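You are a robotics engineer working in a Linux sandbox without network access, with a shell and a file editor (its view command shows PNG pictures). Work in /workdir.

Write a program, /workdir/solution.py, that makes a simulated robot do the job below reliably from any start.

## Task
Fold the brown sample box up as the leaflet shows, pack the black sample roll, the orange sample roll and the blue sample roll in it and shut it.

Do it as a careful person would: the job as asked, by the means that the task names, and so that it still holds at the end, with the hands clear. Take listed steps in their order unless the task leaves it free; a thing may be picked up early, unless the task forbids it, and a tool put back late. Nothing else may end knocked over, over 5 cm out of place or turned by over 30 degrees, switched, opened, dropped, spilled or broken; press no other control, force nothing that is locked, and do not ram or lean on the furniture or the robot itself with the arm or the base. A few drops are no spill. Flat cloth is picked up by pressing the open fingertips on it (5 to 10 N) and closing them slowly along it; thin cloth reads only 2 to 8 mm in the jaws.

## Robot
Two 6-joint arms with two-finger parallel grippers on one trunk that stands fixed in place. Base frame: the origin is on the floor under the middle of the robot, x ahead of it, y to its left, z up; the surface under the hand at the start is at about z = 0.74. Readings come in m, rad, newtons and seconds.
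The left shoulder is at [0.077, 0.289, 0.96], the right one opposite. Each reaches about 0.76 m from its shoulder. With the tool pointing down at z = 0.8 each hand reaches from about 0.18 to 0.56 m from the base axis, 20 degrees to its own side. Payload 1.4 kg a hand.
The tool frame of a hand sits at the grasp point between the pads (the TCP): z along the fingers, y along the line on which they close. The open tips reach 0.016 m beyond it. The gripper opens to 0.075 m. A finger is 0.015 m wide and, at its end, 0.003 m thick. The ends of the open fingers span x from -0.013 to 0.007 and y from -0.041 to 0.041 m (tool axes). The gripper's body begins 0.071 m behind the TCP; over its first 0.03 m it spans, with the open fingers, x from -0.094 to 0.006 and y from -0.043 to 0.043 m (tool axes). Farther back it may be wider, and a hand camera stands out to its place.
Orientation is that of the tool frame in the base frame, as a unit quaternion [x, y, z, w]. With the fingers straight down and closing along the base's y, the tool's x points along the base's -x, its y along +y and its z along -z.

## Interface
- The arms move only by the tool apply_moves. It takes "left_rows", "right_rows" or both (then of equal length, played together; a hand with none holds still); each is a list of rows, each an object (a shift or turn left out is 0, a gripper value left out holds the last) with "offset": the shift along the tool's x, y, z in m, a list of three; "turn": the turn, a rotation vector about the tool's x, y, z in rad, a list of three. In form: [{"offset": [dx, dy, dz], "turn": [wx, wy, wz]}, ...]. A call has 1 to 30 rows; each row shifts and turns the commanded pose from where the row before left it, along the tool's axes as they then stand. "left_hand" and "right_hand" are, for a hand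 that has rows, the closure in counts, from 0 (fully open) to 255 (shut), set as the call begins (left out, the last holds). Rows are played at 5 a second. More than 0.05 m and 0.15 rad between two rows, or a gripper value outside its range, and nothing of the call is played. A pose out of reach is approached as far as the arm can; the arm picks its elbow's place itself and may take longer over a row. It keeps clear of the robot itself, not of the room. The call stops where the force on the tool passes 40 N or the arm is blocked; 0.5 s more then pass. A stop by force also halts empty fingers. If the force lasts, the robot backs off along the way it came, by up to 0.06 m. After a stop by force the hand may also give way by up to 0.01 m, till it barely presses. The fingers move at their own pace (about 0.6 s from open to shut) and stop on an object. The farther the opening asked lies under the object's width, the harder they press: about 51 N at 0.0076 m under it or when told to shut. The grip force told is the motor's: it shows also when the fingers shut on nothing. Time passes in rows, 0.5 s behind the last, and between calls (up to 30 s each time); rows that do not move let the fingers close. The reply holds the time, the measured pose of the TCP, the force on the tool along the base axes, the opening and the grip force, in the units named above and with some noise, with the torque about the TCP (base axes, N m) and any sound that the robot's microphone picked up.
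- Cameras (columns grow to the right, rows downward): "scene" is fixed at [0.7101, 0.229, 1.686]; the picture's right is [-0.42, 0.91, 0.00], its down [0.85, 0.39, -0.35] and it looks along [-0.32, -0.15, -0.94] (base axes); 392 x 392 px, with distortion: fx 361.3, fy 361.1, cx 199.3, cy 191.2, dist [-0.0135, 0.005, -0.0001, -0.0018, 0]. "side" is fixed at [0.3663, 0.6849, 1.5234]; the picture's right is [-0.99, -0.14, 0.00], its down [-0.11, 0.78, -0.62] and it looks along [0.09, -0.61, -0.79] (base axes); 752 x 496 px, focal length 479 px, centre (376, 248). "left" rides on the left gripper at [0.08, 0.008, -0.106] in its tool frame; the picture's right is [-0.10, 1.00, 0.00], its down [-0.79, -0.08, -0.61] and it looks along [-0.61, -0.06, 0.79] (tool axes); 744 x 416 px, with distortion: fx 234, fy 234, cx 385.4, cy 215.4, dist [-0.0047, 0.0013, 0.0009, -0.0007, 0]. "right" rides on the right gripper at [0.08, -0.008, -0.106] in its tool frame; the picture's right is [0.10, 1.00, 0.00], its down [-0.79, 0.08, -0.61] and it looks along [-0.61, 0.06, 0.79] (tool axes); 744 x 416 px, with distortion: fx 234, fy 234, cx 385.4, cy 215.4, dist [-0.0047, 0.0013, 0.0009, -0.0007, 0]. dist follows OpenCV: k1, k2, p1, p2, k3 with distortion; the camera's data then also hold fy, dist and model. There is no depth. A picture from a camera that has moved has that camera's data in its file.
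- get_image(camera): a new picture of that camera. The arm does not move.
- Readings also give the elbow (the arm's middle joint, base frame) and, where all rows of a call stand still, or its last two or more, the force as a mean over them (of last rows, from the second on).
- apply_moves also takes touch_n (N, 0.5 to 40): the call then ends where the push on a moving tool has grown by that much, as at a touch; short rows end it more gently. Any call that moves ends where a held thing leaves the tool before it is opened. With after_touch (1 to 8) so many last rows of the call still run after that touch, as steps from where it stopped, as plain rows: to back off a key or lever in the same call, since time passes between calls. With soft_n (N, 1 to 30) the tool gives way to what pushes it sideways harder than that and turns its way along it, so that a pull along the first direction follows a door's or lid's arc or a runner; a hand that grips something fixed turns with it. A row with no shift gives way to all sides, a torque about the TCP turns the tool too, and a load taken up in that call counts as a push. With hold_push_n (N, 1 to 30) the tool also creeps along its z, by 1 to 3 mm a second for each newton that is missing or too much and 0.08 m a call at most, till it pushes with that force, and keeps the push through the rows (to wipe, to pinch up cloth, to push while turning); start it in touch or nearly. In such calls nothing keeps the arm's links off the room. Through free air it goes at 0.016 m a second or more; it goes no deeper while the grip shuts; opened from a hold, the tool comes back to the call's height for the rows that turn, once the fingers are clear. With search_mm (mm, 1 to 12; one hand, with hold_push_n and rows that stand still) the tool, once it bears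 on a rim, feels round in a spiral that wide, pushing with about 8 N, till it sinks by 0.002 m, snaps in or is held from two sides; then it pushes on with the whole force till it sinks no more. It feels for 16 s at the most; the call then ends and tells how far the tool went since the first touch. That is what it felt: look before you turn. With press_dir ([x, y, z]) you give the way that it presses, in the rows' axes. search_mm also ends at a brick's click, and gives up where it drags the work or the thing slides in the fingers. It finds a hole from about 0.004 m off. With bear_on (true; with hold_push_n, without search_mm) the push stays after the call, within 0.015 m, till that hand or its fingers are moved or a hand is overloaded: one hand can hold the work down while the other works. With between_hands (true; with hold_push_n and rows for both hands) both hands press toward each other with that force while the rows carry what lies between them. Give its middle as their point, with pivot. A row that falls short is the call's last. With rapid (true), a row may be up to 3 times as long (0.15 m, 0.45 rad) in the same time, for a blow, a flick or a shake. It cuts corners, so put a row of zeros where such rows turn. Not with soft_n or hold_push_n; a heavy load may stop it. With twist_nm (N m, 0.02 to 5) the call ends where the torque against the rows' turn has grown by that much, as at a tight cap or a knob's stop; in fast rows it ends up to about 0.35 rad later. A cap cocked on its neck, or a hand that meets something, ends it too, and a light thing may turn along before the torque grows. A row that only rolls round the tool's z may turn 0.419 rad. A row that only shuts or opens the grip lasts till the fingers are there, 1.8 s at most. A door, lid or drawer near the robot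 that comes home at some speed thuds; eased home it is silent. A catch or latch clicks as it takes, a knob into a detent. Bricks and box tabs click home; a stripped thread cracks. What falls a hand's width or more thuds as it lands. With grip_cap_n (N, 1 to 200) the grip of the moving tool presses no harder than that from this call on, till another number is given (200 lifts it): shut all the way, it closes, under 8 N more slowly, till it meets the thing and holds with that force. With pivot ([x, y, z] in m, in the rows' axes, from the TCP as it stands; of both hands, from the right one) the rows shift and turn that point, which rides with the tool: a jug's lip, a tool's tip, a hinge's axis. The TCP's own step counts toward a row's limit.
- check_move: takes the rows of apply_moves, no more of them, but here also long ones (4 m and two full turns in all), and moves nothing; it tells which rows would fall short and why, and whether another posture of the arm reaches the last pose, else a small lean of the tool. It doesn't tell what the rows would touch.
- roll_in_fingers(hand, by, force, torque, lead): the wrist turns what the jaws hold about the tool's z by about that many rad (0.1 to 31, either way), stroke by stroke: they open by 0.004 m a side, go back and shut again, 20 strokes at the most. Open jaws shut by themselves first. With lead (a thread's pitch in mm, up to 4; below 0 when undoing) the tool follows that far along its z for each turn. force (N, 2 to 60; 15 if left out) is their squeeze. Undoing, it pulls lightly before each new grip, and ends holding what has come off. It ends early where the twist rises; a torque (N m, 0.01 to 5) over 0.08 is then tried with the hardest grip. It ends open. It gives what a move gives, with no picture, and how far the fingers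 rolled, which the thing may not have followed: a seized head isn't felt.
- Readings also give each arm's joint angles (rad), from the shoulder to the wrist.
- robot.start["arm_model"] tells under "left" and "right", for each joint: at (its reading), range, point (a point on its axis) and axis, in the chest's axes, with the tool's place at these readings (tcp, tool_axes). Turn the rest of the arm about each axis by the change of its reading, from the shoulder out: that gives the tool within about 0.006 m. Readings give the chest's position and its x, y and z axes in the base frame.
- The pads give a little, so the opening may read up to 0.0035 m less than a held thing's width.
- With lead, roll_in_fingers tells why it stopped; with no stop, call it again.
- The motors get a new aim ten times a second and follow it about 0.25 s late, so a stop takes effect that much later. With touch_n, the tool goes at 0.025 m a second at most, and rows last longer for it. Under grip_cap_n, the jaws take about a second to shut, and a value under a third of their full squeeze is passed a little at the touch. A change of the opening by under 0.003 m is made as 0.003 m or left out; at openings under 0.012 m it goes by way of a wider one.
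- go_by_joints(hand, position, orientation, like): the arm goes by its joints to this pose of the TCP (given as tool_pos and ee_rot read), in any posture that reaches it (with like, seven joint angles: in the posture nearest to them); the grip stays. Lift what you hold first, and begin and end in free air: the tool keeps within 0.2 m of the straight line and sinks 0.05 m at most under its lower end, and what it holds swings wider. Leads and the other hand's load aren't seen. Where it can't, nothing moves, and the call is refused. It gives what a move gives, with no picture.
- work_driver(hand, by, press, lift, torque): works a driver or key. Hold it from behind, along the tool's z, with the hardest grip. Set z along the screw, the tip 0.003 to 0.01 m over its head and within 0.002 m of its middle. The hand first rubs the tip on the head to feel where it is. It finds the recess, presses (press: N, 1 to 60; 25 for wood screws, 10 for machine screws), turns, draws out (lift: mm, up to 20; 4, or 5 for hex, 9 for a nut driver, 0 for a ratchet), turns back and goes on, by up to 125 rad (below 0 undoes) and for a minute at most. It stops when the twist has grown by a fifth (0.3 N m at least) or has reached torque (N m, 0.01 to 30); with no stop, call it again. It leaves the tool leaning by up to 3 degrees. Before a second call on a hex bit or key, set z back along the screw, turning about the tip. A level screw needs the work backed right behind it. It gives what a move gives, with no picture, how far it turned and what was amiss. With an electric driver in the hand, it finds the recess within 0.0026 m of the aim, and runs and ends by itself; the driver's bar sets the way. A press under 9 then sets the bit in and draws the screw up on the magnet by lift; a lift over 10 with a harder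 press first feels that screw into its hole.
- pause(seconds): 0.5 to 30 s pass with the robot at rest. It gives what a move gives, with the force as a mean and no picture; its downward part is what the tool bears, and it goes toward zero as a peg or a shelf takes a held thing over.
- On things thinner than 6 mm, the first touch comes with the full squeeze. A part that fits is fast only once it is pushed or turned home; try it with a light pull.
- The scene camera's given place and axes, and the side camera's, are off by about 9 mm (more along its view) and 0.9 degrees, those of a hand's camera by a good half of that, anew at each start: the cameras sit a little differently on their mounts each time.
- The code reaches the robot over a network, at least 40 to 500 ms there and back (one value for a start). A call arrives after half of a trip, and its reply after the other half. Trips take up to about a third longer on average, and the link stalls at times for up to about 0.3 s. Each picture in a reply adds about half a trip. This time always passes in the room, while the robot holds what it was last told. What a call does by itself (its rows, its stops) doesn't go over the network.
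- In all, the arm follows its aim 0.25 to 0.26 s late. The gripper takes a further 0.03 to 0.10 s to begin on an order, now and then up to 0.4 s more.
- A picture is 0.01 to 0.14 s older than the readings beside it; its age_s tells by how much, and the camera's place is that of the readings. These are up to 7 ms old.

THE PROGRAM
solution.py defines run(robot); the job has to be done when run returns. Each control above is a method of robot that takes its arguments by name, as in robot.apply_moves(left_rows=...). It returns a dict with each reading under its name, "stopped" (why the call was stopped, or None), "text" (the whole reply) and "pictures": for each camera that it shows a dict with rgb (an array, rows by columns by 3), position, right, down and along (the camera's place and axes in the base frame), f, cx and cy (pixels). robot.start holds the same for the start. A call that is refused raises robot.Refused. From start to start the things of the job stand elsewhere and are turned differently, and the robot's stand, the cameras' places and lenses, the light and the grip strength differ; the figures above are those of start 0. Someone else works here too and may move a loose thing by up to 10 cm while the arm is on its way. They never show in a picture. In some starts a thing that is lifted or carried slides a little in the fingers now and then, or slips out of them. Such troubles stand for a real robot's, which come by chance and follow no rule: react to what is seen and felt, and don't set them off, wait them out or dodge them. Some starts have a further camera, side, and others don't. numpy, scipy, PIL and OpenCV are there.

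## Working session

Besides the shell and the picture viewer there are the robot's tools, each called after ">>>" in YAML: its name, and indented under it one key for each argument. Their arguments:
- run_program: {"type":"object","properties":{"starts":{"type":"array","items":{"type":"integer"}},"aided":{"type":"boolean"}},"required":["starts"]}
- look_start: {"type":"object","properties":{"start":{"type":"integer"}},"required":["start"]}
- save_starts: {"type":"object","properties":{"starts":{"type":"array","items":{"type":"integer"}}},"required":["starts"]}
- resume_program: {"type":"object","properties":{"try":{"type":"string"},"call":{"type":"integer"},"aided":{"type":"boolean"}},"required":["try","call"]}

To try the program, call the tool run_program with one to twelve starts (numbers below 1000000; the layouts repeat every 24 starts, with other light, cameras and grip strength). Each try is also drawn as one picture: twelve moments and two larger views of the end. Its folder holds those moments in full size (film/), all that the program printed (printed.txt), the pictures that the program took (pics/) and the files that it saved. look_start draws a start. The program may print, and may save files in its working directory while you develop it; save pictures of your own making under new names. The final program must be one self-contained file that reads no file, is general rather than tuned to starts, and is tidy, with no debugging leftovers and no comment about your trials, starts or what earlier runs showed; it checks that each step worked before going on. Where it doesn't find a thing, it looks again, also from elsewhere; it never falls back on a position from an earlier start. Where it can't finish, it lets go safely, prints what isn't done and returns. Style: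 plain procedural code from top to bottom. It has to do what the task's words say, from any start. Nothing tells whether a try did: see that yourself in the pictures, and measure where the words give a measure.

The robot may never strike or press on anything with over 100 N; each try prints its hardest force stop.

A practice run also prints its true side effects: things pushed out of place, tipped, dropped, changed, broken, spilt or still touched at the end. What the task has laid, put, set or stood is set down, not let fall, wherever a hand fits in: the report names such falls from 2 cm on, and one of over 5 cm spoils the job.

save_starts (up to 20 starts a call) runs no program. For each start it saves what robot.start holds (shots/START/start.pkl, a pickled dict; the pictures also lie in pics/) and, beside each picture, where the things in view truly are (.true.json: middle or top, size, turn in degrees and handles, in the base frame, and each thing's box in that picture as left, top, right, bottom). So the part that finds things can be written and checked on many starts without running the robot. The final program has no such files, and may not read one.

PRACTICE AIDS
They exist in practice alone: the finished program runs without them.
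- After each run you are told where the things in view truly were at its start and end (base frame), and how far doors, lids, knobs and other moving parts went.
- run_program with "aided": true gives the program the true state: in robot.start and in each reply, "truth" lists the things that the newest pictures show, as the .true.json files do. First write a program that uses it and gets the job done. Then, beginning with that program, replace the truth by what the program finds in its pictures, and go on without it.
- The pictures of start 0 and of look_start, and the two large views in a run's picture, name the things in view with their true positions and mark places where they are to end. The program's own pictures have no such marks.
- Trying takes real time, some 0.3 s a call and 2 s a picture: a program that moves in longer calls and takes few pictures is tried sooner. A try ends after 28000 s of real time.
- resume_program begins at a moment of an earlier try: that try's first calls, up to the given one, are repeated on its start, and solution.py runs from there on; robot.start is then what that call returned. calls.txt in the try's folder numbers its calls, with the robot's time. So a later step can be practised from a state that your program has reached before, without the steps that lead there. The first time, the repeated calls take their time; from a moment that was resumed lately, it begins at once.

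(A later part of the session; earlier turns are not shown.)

```bash
cd /workdir && cat src/f_front.py src/g_lid.py
```

```text
# ------------------------------------------------------------------ the front wall

STRIP = ('front wall', 'wall top', 'inner wall')
ROLL_WIDTH, ROLL_AT = 0.05, -0.036
LOCKED, SPRUNG = dict(zip(STRIP, (89, 79, 100))), dict(zip(STRIP, (55, 50, 55)))

# the folds of the strip; the tool's lean; the push along v and z
ROLL_OVER = [(21, 0, 0, 20, 0, 0), (36, 1, 1, 28, 0, 1), (55, 3, 2, 28, 1, 1), (76, 6, 4, 25, 2, 0), (88, 14, 9, 20, 3, -1),
             (89, 35, 12, 14, 3, -3), (89, 55, 12, 8, 2, -5)]


def tipping_ways():
    """Ways to hold a side wall and tip the box forward about its front crease."""
    tips = np.array([spin(X, angle, np.array([0, -0.0866, 0])) for angle in np.linspace(0, 55, 6)])
    grips = wall_grips([(slant, v) for v in (-0.045, -0.033) for slant in (22, 12, 32, 0)])
    return np.concatenate([grips[:, None] @ BACK, tips @ grips[:, None]], 1)


def tip_box():
    """Tip the box onto its front wall: the table bends that wall, which then stays off the table."""
    move_box_for(('right', tipping_ways()))
    tools = choose('right', tipping_ways())[1:]
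    park('left')
    take('right', side_at(tools[0]), tools[0])
    move('right', *[pushing('right', tool, -min(3 + i, 6) * Z) for i, tool in enumerate(tools[1:])], turn_step=0.07)
    wait(8)
    move('right', *[command_for('right', tool) for tool in tools[::-1]])
    expect(10, {'front wall': 28})
    carry_for('right', tools[0], *roll_over_needs())
    let_go('right', tools[0], 0.03)


def roll_over_ways():
    """The finger that is nearer to the lid follows one spot of the inner wall; the other ends outside the front wall."""
    ways, bent = [], [now.folds[panel] - 12 for panel in STRIP]
    for pitch in (25, 18, 32):
        tools = [tip_at(carried(frame('inner wall', dict(zip(STRIP, np.maximum(folds, bent)))), (ROLL_AT, -0.16, 0)),
                        spin(X, lean) @ downward(0, pitch), TIP + Y * (ROLL_WIDTH / 2 + 0.001))
                 for *folds, lean, _, _ in ROLL_OVER]
        pinch, aside = [tip_at((ROLL_AT, -0.0832, z), downward(0, each)) for z, each in ((0.009, pitch), (0.015, 38))]
        start = shift(0, -0.025, 0) @ tools[0]
        ways.append([shift(0.06 * Z) @ start, start, *tools, pinch, aside, shift(0.06 * Z) @ aside])
    return np.array(ways)


def top_press_ways():
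    tools = np.array([tip_at((0.064, -0.081, 0.041), downward(yaw, pitch))
                      for yaw, pitch in ((-70, 0), (-70, -10), (65, -12), (65, -20))])
    return np.stack([tools, shift(0.025, 0.04, 0.05) @ tools, shift(-0.03 * Z) @ tools], 1)


def roll_over_needs():
    ways = roll_over_ways()
    return [('right', ways[:, [1, 3, 5, 7, 9, 10]]), ('left', top_press_ways()), ('left', top_press_ways()[:, :2], ways[0, -2]),
            ('left', floor_holds(0.025))]


def press_wall_top():
    """Press on the wall top, a little farther in or out each time, till the tabs click into their slots."""
    tool, vantage = choose('left', top_press_ways()[:, :2], other_arm('left'))
    withdraw('left')
    approach('left', vantage, 0)
    for offset in (0, -0.004, 0.004, -0.008, 0.008):
        aim = shift(offset * Y) @ tool
        settle('left', command_for('left', shift(0.014 * Z) @ aim))
        for push in (5, 12, 19, 25):
            move('left', pushing('left', aim, -push * Z), step=0.008)
            if now.clicked or tip_in_box('left')[2] < 0.026:
                break
        move('left', command_for('left', shift(0.02 * Z) @ aim))
        if now.clicked:
            break
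    move('left', command_for('left', vantage))


def push_inner_wall_down(top, bottom):
    """Down from where the finger has got to, no harder than it takes; if the ears are in the way, also backward."""
    top = shift((tip_in_box('right') - carried(top, TIP)) * Y) @ top
    low, high = carried(np.array([bottom, top]), TIP)[:, 2]
    effort, height = 8, tip_in_box('right')[2]
    while effort < 28 and height > low + 0.004:
        tool = blend(bottom, top, np.interp(height - 0.006, (low, high), (0, 1)))
        push = [0, min(0.7 * (18 - effort), 1 if height > 0.044 else -4), -min(effort, 18)]
        move('right', pushing('right', tool, push), step=0.012, **jaws('right', ROLL_WIDTH if height > 0.035 else 0.044))
        before, height = height, tip_in_box('right')[2]
        effort = effort + 3 if height > before - 0.003 else max(effort - 1.5, 6)
    if height > 0.024:
        raise Stuck('the inner wall does not pass the ears')


def roll_front_wall_over():
    """One finger leads the strip up and over the ears, the jaws pinch it shut, and the other hand presses it home."""
    square_sides()
    move_box_for(*roll_over_needs())
    way = choose('right', roll_over_ways())
    above, start, *tools, pinch, aside, clear = way
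    hold_down('left', floor_holds(0.025), way, -25 * Z)
    approach('right', above, ROLL_WIDTH)
    move('right', command_for('right', start), step=0.01)
    correct('right', command_for('right', start), 4)
    now.clicked = False
    for tool, stage in zip(tools, ROLL_OVER):
        move('right', pushing('right', tool, [0, *stage[-2:]]), step=0.012)
    push_inner_wall_down(tools[-1], pinch)
    move('right', *[command_for('right', pinch)] * 5, **jaws('right', 0))
    for _ in range(3):
        if opening('right') > 0.01:
            set_jaws('right', 0, rows=5)
    if not 0.0065 < opening('right') < 0.013:
        raise Stuck('the pinch did not bring the inner wall to the front wall')
    set_jaws('right', 0, 14)
    move('right', command_for('right', aside))
    expect(3, {**dict.fromkeys(SIDES, 89), **dict.fromkeys(FRONT_EARS, 90), **dict(zip(STRIP, (90, 73, 107)))})
    if not now.clicked:
        press_wall_top()
    expect(3, LOCKED if now.clicked else SPRUNG)
    set_jaws('right', 0.03 if now.clicked else 0.075, rows=3)
    move('right', reading('right'), command_for('right', clear))


def front_wall_holds():
    overlook('left', STRIP[:1])
    if now.clicked and now.folds['front wall'] > 75 or best_match(now.view, now.seen['left'], SPRUNG, LOCKED):
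        expect(1, {**dict.fromkeys(SIDES, 89), **dict.fromkeys(FRONT_EARS, 90), **LOCKED})
        return True
    return False


# ------------------------------------------------------------------ the back wall, and the lid's wings and flap

LID = 'back wall', 'lid'
NOSE = spin(X, 25, np.array([0, -0.088, 0]))
FLAP_REST = 71, 82
FLAP_GRIPS = grips_on((0, 0.3), -90 + np.array([0, 15, -15, 30, -30]))


def lid_tilt():
    return now.folds['back wall'] + now.folds['lid']


def front_holds():
    tools = np.array([tip_at((u, -0.083, 0.018), downward(yaw, pitch)) for pitch in (15, 0, 28)
                      for u in (0, -0.03) for yaw in (0, 180)])
    return np.stack([tools, tools @ BACK, shift(-0.015 * Z) @ tools, NOSE @ tools], 1)


def hold_front(*needs):
    """Grip the finished front wall, carry the box to where it suits the needs, and press it on the table."""
    if now.hold is None:
        move_box_for(('right', front_holds()))
        park('left')
        tool = choose('right', front_holds())[0]
        take('right', 'floor', tool)
        now.hold = tool
    needs = (*needs, ('right', np.array([[now.hold, shift(-0.015 * Z) @ now.hold, NOSE @ now.hold]])))
    if better_place(*needs) is not None:
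        move('right', command_for('right', now.hold))
        look('right')
        carry_for('right', now.hold, *needs)
    bear_down()


def bear_down():
    move('right', pushing('right', now.hold, -14 * Z), step=0.012)


def release_front():
    move('right', reading('right'))
    let_go('right', in_box('right'), 0.03)
    now.hold = None


def led(panel, grip, tilts, angles, pulls=0.0):
    """Tool poses that lead a held panel through tilts of the lid and angles of its own, and pull the lid taut."""
    return [shift(0, pull * cos(tilt), pull * sin(tilt))
            @ frame(panel, {**now.folds, 'back wall': tilt - now.folds['lid'], panel: angle}) @ grip
            for tilt, angle, pull in np.broadcast(tilts, angles, pulls)]


def with_ends(tools):
    return [tools[0] @ BACK, *tools, tools[-1] @ BACK]


def swing_ways():
    """A slack lid would bend at its own crease, and not at the back wall's."""
    first = NOSE @ frame('lid flap', {**now.folds, 'lid flap': now.folds['lid flap'] + SLACK})
    tilts, pulls = (45, 58, 70, 83, 97, 80, 62), np.array([5, 10, 14, 14, 14, 10, 3]) / 1000
    return np.array([with_ends([first @ grip, *led('lid flap', grip, tilts, 0, pulls)]) for grip in FLAP_GRIPS])


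def raise_back_wall():
    """The right hand tips the box forward, so that the left can take the lid by its flap and swing it up."""
    hold_front(('left', swing_ways()))
    way = choose('left', swing_ways(), other_arm('left'))
    move('right', *[command_for('right', shift(0.003 * Z) @ blend(now.hold, NOSE @ now.hold, part)) for part in (0, 1.06)])
    flat, now.box = now.box, now.box @ NOSE
    expect(5, {panel: now.folds[panel] for panel in LID})
    take('left', 'lid flap', inverse(NOSE) @ way[1], 0.04, look_from=0.025)
    now.seen['left'], now.box = now.seen['left'] @ inverse(NOSE), flat
    move('left', command_for('left', blend(way[1], way[2], 0.5)))
    move('right', command_for('right', now.hold))
    bear_down()
    overbend('left', way, 30, 8)
    expect(8, {'back wall': 36, 'lid': 10, 'lid flap': 0})
    let_go('left', way[-2])


def lid_is_up(tilt):
    overlook('left', LID)
    return lid_tilt() > tilt and now.folds['back wall'] > 28 - 5 * now.attempt


def wing_ways(wing, last):
    su, first = np.sign(PANELS[wing][1][0]), now.folds[wing] + 10
    turns = [*(first + (last - first) * np.array([0, 0.2, 0.4, 0.6, 0.8, 1, 0.8])), rest_after(wing, last)]
    grips = [grips_on((0.094 * su, 0.257), [-90 - su * slant])[int((su > 0) == camera_in)]
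             for camera_in, slant in ((True, 20), (True, 10), (True, 30), (True, 0), (False, 35), (False, 48))]
    return np.array([with_ends(led(wing, grip, lid_tilt() + rise * np.array([0, 0.5, 0.9, 1, 1, 1, 1, 0.6]), turns))
                     for grip in grips for rise in (15, 0, 30)])


def flap_ways(last):
    rest, pulls = rest_after('lid flap', last), np.array([0, 4, 6, 6, 6, 6, 4, 0]) / 1000
    turns = [*np.linspace(now.folds['lid flap'] + SLACK, last, 6), (last + rest) / 2, rest]
    return np.array([with_ends(led('lid flap', grip, [*np.linspace(lid_tilt(), low, 6), low + 5, min(lid_tilt(), low + 15)],
                                   turns, pulls)) for low in (38, 30, 22) for grip in FLAP_GRIPS])


def fold_in_air(panel, ways, last):
    """Take a panel of the raised lid by its faces, turn it well past square and keep it there a while."""
    hold_front(('left', ways[:, ::2]), ('left', ways))
    way = choose('left', ways, other_arm('left'))
    take('left', panel, way[1], 0.045)
    overbend('left', way, 30 if last > 120 else 0.5, 8)
    expect(8, {panel: rest_after(panel, last), **{each: now.folds[each] for each in LID}})
    let_go('left', way[-2])


def fold_wings(enough):
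    for wing in [wing for wing in WINGS if now.folds[wing] < enough]:
        aim = OVERBENT + 2 + 2 * now.attempt
        if now.folds[wing] < 40 and rate_places(('left', wing_ways(wing, aim)[:, ::2]), ('right', front_holds())).max() < 0.3:
            fold_in_air(wing, wing_ways(wing, 100), 100)
            overlook('left', WINGS)
        fold_in_air(wing, wing_ways(wing, aim), aim)
        overlook('left', WINGS)


def fold_flap():
    """The flap is left a little short of square: its spring against the front wall is what keeps the lid shut."""
    aim = 48 if now.folds['lid flap'] > FLAP_REST[1] else 131 + 3 * now.attempt
    fold_in_air('lid flap', flap_ways(aim), aim)


# ------------------------------------------------------------------ pushing the lid

LID_PUSHES = [(lean, aside) for lean in (48, 38) for aside in (10, 0, 25)]


def lid_push(first, last, lean, aside):
    """The shut fingers follow one spot on the back of the lid: their poses, and the directions in which they push."""
    tools, pushes = [], []
    for tilt in np.arange(first, last + 1, 3):
        back = min(0.8 * tilt, 86)
        lid = frame('lid', {'back wall': back, 'lid': tilt - back})
        leant = np.interp(tilt, (60, 130), (lean, 22))
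        spot = (0, 0.25, -0.002 - 0.04 * max(sin(110 - tilt - leant), 0))
        tools.append(tip_at(carried(lid, spot), spin(-X, leant) @ downward(0, aside)))
        pushes.append(lid[:3, :3] @ (Z - np.interp(tilt, (60, 100, 140, 175), (0, 0.5, 0.5, 0)) * Y))
    return np.array(tools), np.array(pushes)


def lid_push_ways():
    ways = [lid_push(35, 180, *each)[0][::8] for each in LID_PUSHES]
    return np.array([[shift(0, 0.06, 0.07) @ way[0], shift(0.03 * Y) @ way[0], *way] for way in ways])


def push_lid(last):
    """Push the lid forward, as hard as the hand's lag asks for, till it is there or sticks. The poses so far."""
    tools, pushes = lid_push(min(lid_tilt(), 110), last, *LID_PUSHES[best_way('left', lid_push_ways())[0]])
    approach('left', shift(0, 0.06, 0.07) @ tools[0], 0)
    move('left', command_for('left', shift(0.035 * Y) @ tools[0]))
    tips, done, force, stride, most = carried(tools, TIP), 0, 2, 4, 6
    for _ in tools:
        aim = min(done + stride, len(tools) - 1)
        move('left', pushing('left', tools[aim], force * pushes[aim]), step=0.015)
        before, tip = done, tip_in_box('left')
        done = np.linalg.norm(tips[:aim + stride] - tip, axis=1).argmin()
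        if done >= len(tools) - 2 or (force >= most and done <= before):
            break
        force = np.clip(force + np.clip(200 * (tips[aim] - tip) @ pushes[aim], -2, 2), 0, most)
    return tools[:done + 1]


def leave_lid(tools):
    """Back along the way that the lid was pushed, so that it cannot spring."""
    move('left', *[command_for('left', shift(0.004 * Z) @ tool) for tool in tools[::-3]],
         command_for('left', shift(0, 0.05, 0.05) @ tools[0]), step=0.02)


def stop_ways():
    """The shut fingers against the front wall, clear of it, over it, and past it."""
    tools = np.array([tip_at((0, -0.094, 0.014), spin(X, lean) @ downward(yaw, pitch))
                      for lean in (27, 33) for yaw in (0, 180) for pitch in (0, 15, -15)])
    return np.stack([shift(0, v, z) @ tools for v, z in ((0, 0), (-0.025, 0.06), (-0.005, 0.035), (0.026, 0.035))], 1)


def closing_needs():
    return [('left', lid_push_ways()), ('right', stop_ways())]


def bend_lid_up():
    """While the box is still held, bend the lid well forward, so that it will stand up out of the way."""
    hold_front(*closing_needs(), *[('right', packing_ways(slot)) for slot in SLOTS])
    tools = push_lid(124)
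    wait(30)
    leave_lid(tools)
    expect(8, {'back wall': 47, 'lid': 13})


def lower_lid(height, most):
    """Press the lid down, with so many newtons at most. Whether the left fingertips got to this height."""
    stalls, level = 0, tip_in_box('left')[2]
    while stalls < 2 and level > height + 0.002:
        down = now.box[:3, :3] @ ((0.04 - level) / 0.15 * Y - Z) * min(level - height, 0.01)
        move('left', trailed('left', shift(down) @ reading('left'), most), step=0.008)
        before, level = level, tip_in_box('left')[2]
        stalls = stalls + 1 if level > before - 0.0015 else 0
    return level < height + 0.006


def tuck_flap(over, past):
    """Just above the front wall the right fingers push the flap in, farther each time, till the lid goes down."""
    move('right', reading('right'), command_for('right', shift(-0.004 * Y) @ in_box('right')))
    settle('right', command_for('right', over), 4)
    expect(8, {'back wall': 89, 'lid': 91 - np.degrees(np.arcsin(np.clip((tip_in_box('left')[2] - 0.042) / 0.1256, 0, 1)))})
    look('right')
    correct('right', command_for('right', over), 4)
    lower_lid(0.073, 5)
    hovering, tucked = now.command['left'], False
    height = min(tip_in_box('left')[2], 0.076) - 0.019
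    for farther in (0, 0.006, 0.012):
        correct('right', command_for('right', shift(farther * Y) @ past), 10, 5)
        tucked = lower_lid(height, 8)
        if tucked:
            break
        move('left', hovering, step=0.008)
    move('right', command_for('right', over), step=0.008)
    return tucked


def press_lid_home():
    """Kept shut a while, the creases lose some of their spring. The fingers then rise slowly."""
    lower_lid(0.038, 10)
    down = in_box('left')
    move('left', pushing('left', shift(-0.003 * Z) @ down, -8 * Z), step=0.008)
    wait(30)
    move('left', command_for('left', down), command_for('left', shift(0.04 * Z) @ down), step=0.003)


def shut_lid():
    """The right fingers keep the box from sliding while the left hand pushes the lid over and down."""
    if now.attempt and lid_tilt() < 115:
        clear_walls()
    if better_place(*closing_needs()) is not None:
        hold_front(*closing_needs())
        release_front()
    stop, clear, over, past = choose('right', stop_ways())
    approach('right', clear, 0)
    settle('right', command_for('right', stop), 4)
    tools = push_lid(155)
    if tip_in_box('left')[2] < 0.12 and tuck_flap(over, past):
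        press_lid_home()
        tools = tools[len(tools) // 3:]
    leave_lid(tools)
    move('right', command_for('right', clear))


def lid_is_shut():
    """First from afar, since the lid may have sprung up; then from near by, and whether its flap is inside."""
    for hand in SIGN:
        park(hand)
    best_match(picture('scene'), now.box, *[dict(zip(LID, folds)) for folds in ((88, 90), (54, 57), (52, 38), (42, 18))])
    overlook('left', LID)
    if lid_tilt() < 173:
        return False
    best_match(now.view, now.seen['left'], *[{'lid flap': angle} for angle in (88, 25, -15)])
    return now.folds['lid flap'] > 45
```

```bash
cd /workdir && cat src/h_rolls.py src/i_run.py src/z_dev.py
```

```text
# ------------------------------------------------------------------ the rolls

SLOTS = ((0.01, 0.035), (0.038, -0.03), (-0.032, -0.03))
ASIDE = grid(np.arange(0.28, 0.6, 0.02), (-0.32, -0.34, -0.36), [TABLE])
AROUND = grid(np.arange(-0.05, 0.051, 0.003), np.arange(-0.05, 0.051, 0.003), [0])


def roll_grips(pitches, yaws=(0, 20, -20, 40, -40, 60, -60, 90, -90)):
    """Ways to grip a roll, about its foot: at it and above it."""
    tools = np.array([tip_at((0.008 + pitch / 1e4) * Z, downward(yaw, pitch)) for pitch in pitches for yaw in yaws])
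    return np.stack([tools, shift(0.07 * Z) @ tools], 1)


def rate_grips(ways, spots):
    return rate('right', np.array([shift(spot) for spot in spots]), ways)


def locate_roll(roll):
    """Find a roll on the table: from above it, or else with the right hand's camera from several places."""
    park('right')
    for camera, y in (('scene', None), ('right', None), ('right', -0.25), ('right', -0.05)):
        if y:
            travel('right', shift(0.38, y, 0.93) @ downward(0), 0.9)
        spot, like = find_roll(picture(camera), roll, CELLS[now.inside.ravel() > 0])
        if like > 0.62:
            now.rolls[roll] = spot
            return
    raise Stuck(f'no camera shows the {roll} roll')


def see_roll(roll, spot):
    view = picture('right')
    spot, like = find_roll(view, roll, spot + AROUND)
    if like < 0.4:
        raise Stuck(f'the {roll} roll is not where it should be')
    return shift(fit_roll(view, roll, spot))


def pick_roll(roll, ways, later=0.5):
    """Grip the roll by the way that suits best, now and later. Gives that grip, and the roll's foot as the hand saw it."""
    spot = now.rolls[roll]
    others = [other + ROLL_RADIUS * CIRCLE + z * Z for name, other in now.rolls.items() if name != roll for z in (0.01, 0.025)]
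    gaps = clearance(shift(spot) @ ways[:, 0], 0.075, np.vstack([*others, carried(now.box, surface(now.folds)) - 0.006 * Z]))
    suits = np.minimum(rate_grips(ways, [spot])[0], later)
    suits += (suits > 0.05) * (1 + np.minimum(gaps, 0.008).clip(-0.01) / 0.015) - rank(ways)
    grip, above = ways[suits.argmax()]
    set_jaws('right', 0.075, rows=1)
    travel('right', command_for('right', above, shift(spot)))
    first = see_roll(roll, spot)
    settle('right', command_for('right', shift(0.03 * Z) @ grip, first))
    foot = see_roll(roll, first[:3, 3])
    if np.linalg.norm((foot - first)[:2, 3]) > 0.015:
        raise Stuck(f'the {roll} roll has moved')
    correct('right', command_for('right', grip, foot), 4)
    set_jaws('right', 0, 15, 6)
    if not holds_roll('right'):
        raise Stuck(f'the fingers missed the {roll} roll')
    return grip, foot


def set_roll_down(tool):
    """Lower the held roll till it bears on what is under it, open the jaws a little and rise."""
    correct('right', shift(0.012 * Z) @ tool, 4)
    move('right', loaded('right', shift(-0.014 * Z) @ now.command['right'], -3 * Z), step=0.008)
    move('right', reading('right'))
    set_jaws('right', 0.066)
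    withdraw('right')


def free_aside(roll):
    """How well each spot on the right suits a roll: on the table, clear of other things, and easy to take from."""
    free = [(on_map(now.inside, ASIDE) - 0.04) / 0.03, (apart(ASIDE) - 0.05) / 0.03,
            rate_grips(roll_grips((0, 15)), ASIDE).max(1) - 0.2,
            *[(np.linalg.norm(ASIDE - other, axis=1) - 0.075) / 0.03 for name, other in now.rolls.items() if name != roll]]
    return np.minimum(np.min(free, 0), 0.4)


def set_aside(roll):
    """Carry a roll, low over the table, to a free spot on the right, with an eye on whether the others have moved."""
    ways, spot = roll_grips((0, 15, 28, 38, 44, 50)), now.rolls[roll]
    grip, foot = pick_roll(roll, ways, np.minimum(rate_grips(ways, ASIDE), free_aside(roll)[:, None]).max(0))
    move('right', command_for('right', shift(0.04 * Z) @ grip, foot), step=0.02)
    spots = CELLS[now.inside.ravel() > 0]
    for camera in ('scene', 'right'):
        view = picture(camera)
        sights = {other: find_roll(view, other, spots) for other in now.rolls if other != roll}
        now.rolls.update({other: found for other, (found, like) in sights.items() if like > 0.62})
        worth = np.minimum(rate_grips(np.array([[grip]]), ASIDE)[:, 0], free_aside(roll))
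        goal = ASIDE[(worth - 0.5 * np.linalg.norm(ASIDE - spot, axis=1)).argmax()]
        there, spots = command_for('right', grip, shift(*goal[:2], foot[2, 3])), goal + 1.5 * AROUND
        move('right', shift(0.04 * Z) @ there, step=0.02)
    set_roll_down(there)
    now.rolls[roll] = goal


def easy_to_take(spot):
    return rate_grips(roll_grips((0, 15)), [spot]).max() > 0.2


def clear_rolls():
    for roll, spot in sorted(now.rolls.items(), key=lambda each: each[1][0]):
        if spot[1] > -0.275 or not easy_to_take(spot):
            set_aside(roll)


def rolls_are_clear():
    for roll in ROLLS:
        locate_roll(roll)
    return all(spot[1] < -0.265 for spot in now.rolls.values())


def packing_ways(slot, pitches=(0, 15)):
    return shift(*slot, CARD) @ roll_grips(pitches, (0, 15, -15))


def pack(roll, slot):
    """Carry a roll low up to the box, lift it just over the front wall and set it down on the floor."""
    if now.hold is not None:
        release_front()
    if better_place(('right', packing_ways(slot))) is not None:
        hold_front(*closing_needs(), ('right', packing_ways(slot)))
        release_front()
    park('left')
    locate_roll(roll)
    if not easy_to_take(now.rolls[roll]):
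        set_aside(roll)
    pitch = max((0, 15), key=lambda pitch: min(best_way('right', packing_ways(slot, [pitch]))[1], 0.3,
                                               rate_grips(roll_grips([pitch]), [now.rolls[roll]]).max()))
    tool = choose('right', packing_ways(slot, [pitch]))[0]
    grip, foot = pick_roll(roll, roll_grips([pitch]))
    now.seen['right'] = shift(0, 0, foot[2, 3] - TABLE) @ now.box
    before = shift(0, -0.15 - slot[1], 0) @ tool
    move('right', command_for('right', shift(0.038 * Z) @ grip, foot), command_for('right', shift(0.035 * Z) @ before),
         step=0.02)
    look('right', afresh=True)
    correct('right', command_for('right', shift(0.05 * Z) @ before), 4)
    move('right', trailed('right', command_for('right', shift(0.05 * Z) @ tool), 4), step=0.02)
    look('right')
    correct('right', command_for('right', shift(0.04 * Z) @ tool), 4)
    set_roll_down(command_for('right', tool))


def find_in_box(roll):
    """Where in the box the right hand's last picture shows a roll, or None."""
    spots = grid(np.arange(-0.056, 0.057, 0.003), np.arange(-0.056, 0.063, 0.003), [CARD])
    spot, like = find_roll(now.view, roll, carried(now.seen['right'], spots))
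    return carried(inverse(now.seen['right']), spot) if like > 0.4 else None


def is_packed(roll):
    overlook('right', ['floor'])
    if find_in_box(roll) is None:
        return False
    del now.rolls[roll]
    return True


def clear_walls():
    """A roll that lies against a wall is in the way of a wing or of the flap: set it a little farther in."""
    overlook('right', ['floor'])
    spots = {roll: find_in_box(roll) for roll in ROLLS}
    for roll, spot in spots.items():
        if spot is not None and (abs(spot[0]) > 0.048 or spot[1] < -0.044):
            now.rolls = {name: carried(now.box, each) for name, each in spots.items() if each is not None}
            inward = now.box[:3, :3] @ (np.clip(spot, (-0.035, -0.033, 0), (0.035, 0.04, 1)) - spot)
            try:
                grip, foot = pick_roll(roll, roll_grips((0, 15, -12), np.arange(-90, 91, 15)))
            finally:
                now.rolls = {}
            move('right', command_for('right', shift(0.014 * Z) @ grip, foot), step=0.01)
            set_roll_down(command_for('right', grip, shift(inward) @ foot))


# ------------------------------------------------------------------ the job

ATTEMPTS = 5


def get_ready(robot):
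    """Measure the fingers in their cameras, find the blank and chart the table."""
    now.robot, now.reply = robot, robot.start
    now.command, now.astray = {hand: reading(hand) for hand in SIGN}, set()
    now.cast, now.seen, now.rolls, now.hold, now.clicked, now.attempt, now.lost = {}, {}, {}, None, False, 0, False
    now.folds, now.doubts = dict.fromkeys(NAMES[1:], 0), dict.fromkeys(NAMES[1:], 0.3)
    now.inside, now.apart, now.scene_fix = np.ones(MAP_SHAPE), np.ones(MAP_SHAPE), np.eye(4)
    shots, now.slant = robot.start['pictures'], {hand: np.zeros(3) for hand in SIGN}
    now.tips = {hand: find_tips(hand, view_of(hand, shots[hand])) for hand in SIGN}
    views = [picture(camera, shots[camera]) for camera in CAMERAS]
    now.box = lying_at(place_of(find_box(views[0], ANYWHERE)[0]))
    survey()
    chart_table(align(views + [picture(camera) for camera in CAMERAS]))
    now.doubts = dict.fromkeys(NAMES[1:], 1.5)


def let_all_go():
    """Set down what is held, open the jaws and draw the hands back; the lower one, which holds the box, goes last."""
    now.hold = None
    if holds_roll('right'):
        drop = carried(reading('right'), TIP)[2] - TABLE - 0.008
        move('right', reading('right'), shift(-drop * Z) @ reading('right'), step=0.008)
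    for hand in sorted(SIGN, key=lambda hand: -carried(reading(hand), TIP)[2]):
        move(hand, reading(hand))
        if reading(hand)[2, 3] < 0.94:
            set_jaws(hand, 0.075 if opening(hand) > 0.004 else 0.025, rows=4)
            move(hand, reading(hand) @ BACK, shift(0.03 * Z) @ reading(hand) @ BACK, step=0.015)


def carry_out(words, panels, action, check):
    """Do one step and check it. After a mishap: let go, look at everything anew and try again."""
    for now.attempt in range(ATTEMPTS):
        try:
            if now.lost:
                let_all_go()
                expect(15, {panel: now.folds[panel] for panel in panels})
                survey()
                now.lost = False
                if check():
                    return
            action()
            if check():
                return
            print(f'To {words} did not work at once.')
        except (Stuck, now.robot.Refused) as trouble:
            print(f'Trouble when trying to {words}: {trouble}')
            now.lost = True
    raise Stuck(f'I could not {words}')


def fold_pack_and_shut():
    carry_out('find the rolls', (), lambda: [locate_roll(roll) for roll in ROLLS], lambda: len(now.rolls) == len(ROLLS))
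    carry_out('move the rolls out of the way', (), clear_rolls, rolls_are_clear)
    carry_out('fold the side walls up', (), fold_sides, lambda: now.folds['right side'] > 35 and stand('left', SIDES, *SIDES_UP))
    carry_out('fold the back ears in', BACK_EARS, lambda: fold_ears('left', BACK_EARS, 150, 82),
              lambda: stand('right', BACK_EARS, 82))
    carry_out('fold the front ears in', FRONT_EARS, lambda: fold_ears('right', FRONT_EARS, 144, 78),
              lambda: stand('left', FRONT_EARS, 78))
    carry_out('raise the front wall', STRIP, tip_box, lambda: stand('right', STRIP[:1], 20))
    carry_out('roll the inner wall over', STRIP, roll_front_wall_over, front_wall_holds)
    carry_out('raise the back wall', LID, raise_back_wall, lambda: lid_is_up(35))
    carry_out("fold the lid's wings in", LID + WINGS, lambda: fold_wings(84), lambda: stand('left', WINGS, 84))
    carry_out("fold the lid's flap in", (*LID, 'lid flap'), fold_flap, lambda: stand('left', ['lid flap'], *FLAP_REST))
    carry_out('stand the lid up', LID, bend_lid_up, lambda: lid_is_up(48))
    for roll, slot in zip(ROLLS, SLOTS):
        carry_out(f'pack the {roll} roll', (), lambda: pack(roll, slot), lambda: is_packed(roll))
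    carry_out('shut the lid', LID, shut_lid, lid_is_shut)


def run(robot):
    try:
        get_ready(robot)
        fold_pack_and_shut()
    except Stuck as why:
        print(f'The job is not done: {why}, nor any step after that.')
    for _ in range(2):
        try:
            if now.lost or now.hold is not None:
                let_all_go()
            for hand in SIGN:
                park(hand)
            return
        except (Stuck, robot.Refused):
            now.lost = True


# ================= development overlay: only logs
import pickle, base64, time, builtins
np.set_printoptions(precision=3, suppress=True, linewidth=200)
SH={'left side':'LS','right side':'RS','left front ear':'LFE','right front ear':'RFE','left back ear':'LBE','right back ear':'RBE','front wall':'FW','wall top':'WT','inner wall':'IW','back wall':'BW','lid':'LID','lid flap':'FL','left lid wing':'LW','right lid wing':'RW'}
TR = {}; DRY = False; DEV = SimpleNamespace(step=0, first=0, last=99, tmax=2400, sights=[], fresh=set(), t0=time.process_time())
class Enough(Exception): pass
class Spy:
    def __init__(s, robot, n): s.r = robot; s.n = n; s.start = robot.start; s.Refused = robot.Refused; s.note(robot.start, 'start')
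    def note(s, r, name):
        tr = r.get('truth')
        if tr:
            new = {t['name'].replace('brown sample box', '').strip(): t for t in (tr['things'] if isinstance(tr, dict) else tr)}; TR.update(new); DEV.fresh = set(new)
            if 'lid' in new and 'back wall' not in new and '' in new and not new['']['tilt'] > 6: guess_bw()
        with open('log.pkl', 'ab') as f: pickle.dump((s.n, name, {k: v for k, v in r.items() if k not in ('pictures', 'truth')}, dict(getattr(now, 'command', {})), dict(TR)), f)
        ex = [l for l in r['text'].split('\n') if l and not l.startswith(('left_', 'right_', 'chest', 't:', 'stopped')) and 'allow a turn' not in l and 'stops so far' not in l]
        if name not in ('get_image', 'start', 'pause') and (ex or r['stopped']): print('   |', s.n, name[:2], str(r['stopped'] or '')[:80], ' / '.join(ex)[:150])
    def __getattr__(s, name):
        def call(**kw):
            if now.reply['t'] > DEV.tmax: raise Enough
            s.n += 1; r = getattr(s.r, name)(**kw); s.note(r, name); return r
        return call
def guess_bw():
    p = carried(inverse(tbox()), TR['lid']['pivot']); TR['back wall'] = {'now': float(np.degrees(np.arctan2(p[2] - 0.0015 - 2 * (TR['']['centre'][2] - 0.7415), p[1] - 0.0866)))}; DEV.fresh.add('back wall')
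def tfolds(): return {k: TR[k]['now'] if k in TR else 0 for k in SH}
def tbox(): return lying_at([*TR['']['centre'][:2], TR['']['yaw']])
def ints(v): return str(np.round(v).astype(int).tolist()).replace(' ', '')
def state(every=False):
    T = tfolds() if TR else now.folds; s = []
    for k in SH:
        t, e = T[k], now.folds[k]; new = k in DEV.fresh or not TR
        if (every and max(abs(t), abs(e)) > 2.5) or abs(t - DEV.told.get(k, 0)) > 3.5 or (new and abs(t - e) > 5):
            s.append(f'{SH[k]}{t:.0f}' + ('' if new else '?') + (f'/{e:.0f}' if abs(t - e) > 1.5 else '')); DEV.told[k] = t
    return ' '.join(s)
DEV.told = {}
def tell(tag='', hand=None, every=False):
    s = f"{now.robot.n} t{now.reply['t']:.0f} {tag} {state(every)} box{ints(place_of(tbox() if '' in TR else now.box) * [1000, 1000, 1])}"
    if '' in TR: s += (' tilt%d' % TR['']['tilt'] if TR['']['tilt'] > 2 else '') + ' e' + ints((place_of(now.box) - place_of(tbox())) * [1000, 1000, 1])
    if hand in now.seen: s += f" tip{ints(tip_in_box(hand) * 1000)} w{opening(hand) * 1000:.1f} F{ints(now.box[:3, :3].T @ now.reply[hand + '_contact_force'])}"
    print(s)
def print(*a):
    if DRY: return builtins.print(*a)
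    with open('out.txt', 'a') as f: builtins.print(*[round(x, 2) if isinstance(x, float) else x for x in a], file=f)
    if a and isinstance(a[0], str) and a[0].startswith(('The job', 'Trouble', 'To ', 'END')): builtins.print(a[0][:150])
def snapshot(): return {k: v for k, v in vars(now).items() if k not in ('robot', 'reply', 'view')}
def mark(name): pickle.dump((now.robot.n, snapshot(), TR, DEV.step), open(f'state_{name}.pkl', 'wb'))
def traced(name, hand=None):
    f = globals()[name]
    def g(*a, **k):
        r = f(*a, **k); tell(' ' + name + ''.join(' ' + SH.get(x, x) for x in a if isinstance(x, str) and x not in SIGN), a[0] if a and isinstance(a[0], str) and a[0] in SIGN else hand); return r
    globals()[name] = g
_look, _see, _carry_out, _ready, _run, _best, _see_roll, _locate = look, see_box, carry_out, get_ready, run, best_way, see_roll, locate_roll
def see_box(*a):
    r = _see(*a); DEV.sights.append(r[-1]); return r
def look(hand, afresh=False):
    DEV.sights = []; before = pickle.dumps({k: v for k, v in snapshot().items() if k not in ('inside', 'apart')}); r = _look(hand, afresh)
    with open('looks.pkl', 'ab') as f: pickle.dump((now.robot.n, hand, afresh, before, now.reply | {'pictures': None, 'truth': None}, dict(TR), set(DEV.fresh), r, dict(now.folds), now.seen[hand], DEV.sights, dict(now.slant)), f)
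    if not r or max(DEV.sights) < 0.7: tell(f'  LOOK {r} q{np.round(DEV.sights, 2).tolist()}', hand)
    return r
def best_way(hand, ways, near=None):
    r = _best(hand, ways, near); import sys; who = sys._getframe(1).f_code.co_name
    if r[1] < 0.15 and who[0] != '<' and who != 'best_ear_way': print('   poor way', who, hand, r[0], round(r[1], 2))
    return r
_see_lift = see_lift
def see_lift(a):
    r = _see_lift(a); tell(f' see_lift {r:.1f}', 'left'); return r
def roll_error(roll, spot): return ints((spot - TR[roll + ' sample roll']['centre'] + 0.0125 * Z) * 1000) if roll + ' sample roll' in TR else ''
def see_roll(roll, spot):
    r = _see_roll(roll, spot); print('  see_roll', now.robot.n, roll, ints(r[:3, 3] * 1000), 'e', roll_error(roll, r[:3, 3])); return r
def locate_roll(roll):
    _locate(roll); print('  locate', roll, ints(now.rolls[roll] * 1000), 'e', roll_error(roll, now.rolls[roll]))
def carry_out(words, *a):
    DEV.step += 1
    if DEV.step <= DEV.first: return
    if DEV.step > DEV.last: raise Enough
    _carry_out(words, *a); tell(f'== {DEV.step} {words} a{now.attempt} cpu{time.process_time() - DEV.t0:.0f}:', every=True); mark(DEV.step)
def get_ready(robot):
    if not STATE:
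        now.reply = robot.start; _ready(Spy(robot, 0)); return tell('ready')
    n, st, tr, DEV.first = pickle.loads(base64.b64decode(STATE)); now.scene_fix = np.eye(4); now.astray = set(); now.slant = {h: np.zeros(3) for h in SIGN}; vars(now).update(st); TR.update(tr); DEV.told = tfolds()
    now.reply = robot.start; now.robot = Spy(robot, n)
    if 'left_tool_pos' not in now.reply: now.reply = now.robot.r.pause(seconds=0.5)
def run(robot):
    try: _run(robot)
    except Enough: pass
    print(f"END step {DEV.step} t{now.reply['t']:.0f} " + state(True))
for n in 'push_blank hold_down take carry_for overbend let_go nudge_blank heave_edge heave_blank overlook survey press_wall_top push_inner_wall_down pick_roll set_roll_down push_lid clear_walls square_sides press_lid_home lower_lid leave_lid tuck_flap let_all_go'.split():
    traced(n, {'nudge_blank': 'left', 'heave_edge': 'left', 'lower_lid': 'left', 'push_inner_wall_down': 'right', 'heave_blank': 'left', 'push_lid': 'left', 'tuck_flap': 'left', 'press_wall_top': 'right', 'pick_roll': 'right'}.get(n))
```

```bash
cd /workdir && ls runs | tail -14 && head -60 runs/071_start62/out.txt && ls runs/071_start62 && ls shots/14/ shots/14/pics
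```

```text
070_start6
070_start9
071_start50
071_start51
071_start53
071_start55
071_start56
071_start58
071_start59
071_start62
071_start64
071_start68
071_start69
071_start71
3 t8  survey  box[496,73,6] e[-7,-10,0]
6 t8 ready  box[496,73,6] e[-6,-1,0]
  locate black [585,-170,740] e [-5,-1,0]
  locate orange [400,-175,740] e [-5,-4,0]
  locate blue [695,-120,740] e [-2,-1,0]
9 t8 == 1 find the rolls a0 cpu7:  box[496,73,6] e[-6,-1,0]
  see_roll 12 orange [413,-167,723] e [8,4,-16]
  see_roll 15 orange [411,-170,730] e [6,1,-9]
18 t26  pick_roll orange  box[496,73,6] e[-6,-1,0]
29 t39  set_roll_down  box[496,73,6] e[-6,-1,0]
  see_roll 32 black [602,-168,730] e [12,1,-9]
  see_roll 36 black [600,-171,734] e [10,-2,-5]
39 t52  pick_roll black  box[496,73,6] e[-6,-1,0]
50 t65  set_roll_down  box[496,73,6] e[-6,-1,0]
  see_roll 53 blue [711,-116,736] e [14,3,-3]
  see_roll 57 blue [708,-116,740] e [11,3,0]
60 t79  pick_roll blue  box[496,73,6] e[-6,-1,0]
71 t94  set_roll_down  box[496,73,6] e[-6,-1,0]
  locate black [540,-325,740] e [-3,-7,0]
  locate orange [385,-325,740] e [-6,-6,0]
  locate blue [465,-365,740] e [-3,-4,0]
75 t97 == 2 move the rolls out of the way a0 cpu9:  box[496,73,6] e[-6,-1,0]
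86 t116  push_blank  box[444,70,18] e[4,-3,1] tip[97,137,68] w0.0 F[1,0,-2]
96 t129  push_blank  box[423,64,28] e[4,-1,0] tip[105,183,66] w0.0 F[-1,0,-2]
   | 107 ap  heard: thud, thud, thud, thud
107 t150  hold_down  box[473,321,117] e[-53,-246,-87] tip[-154,-47,-44] w0.0 F[-1,0,-1]
Trouble when trying to fold the side walls up: the blank is not where it should be
115 t164  let_all_go  box[473,321,117] e[-53,-246,-87]
Trouble when trying to fold the side walls up: no camera shows the box
123 t182  let_all_go  box[473,321,117] e[-53,-246,-87]
Trouble when trying to fold the side walls up: no camera shows the box
131 t193  let_all_go  box[473,321,117] e[-53,-246,-87]
Trouble when trying to fold the side walls up: no camera shows the box
The job is not done: I could not fold the side walls up, nor any step after that.
139 t204  let_all_go  box[473,321,117] e[-53,-246,-87]
END step 3 t207 
calls.txt
film
film.png
log.pkl
looks.pkl
out.txt
pics
printed.txt
solution.py
state_1.pkl
state_2.pkl
shots/14/:
pics
start.pkl

shots/14/pics:
000_left.json
000_left.png
000_left.true.json
000_right.json
000_right.png
000_right.true.json
000_scene.json
000_scene.png
000_scene.true.json
000_side.json
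000_side.png
000_side.true.json
```

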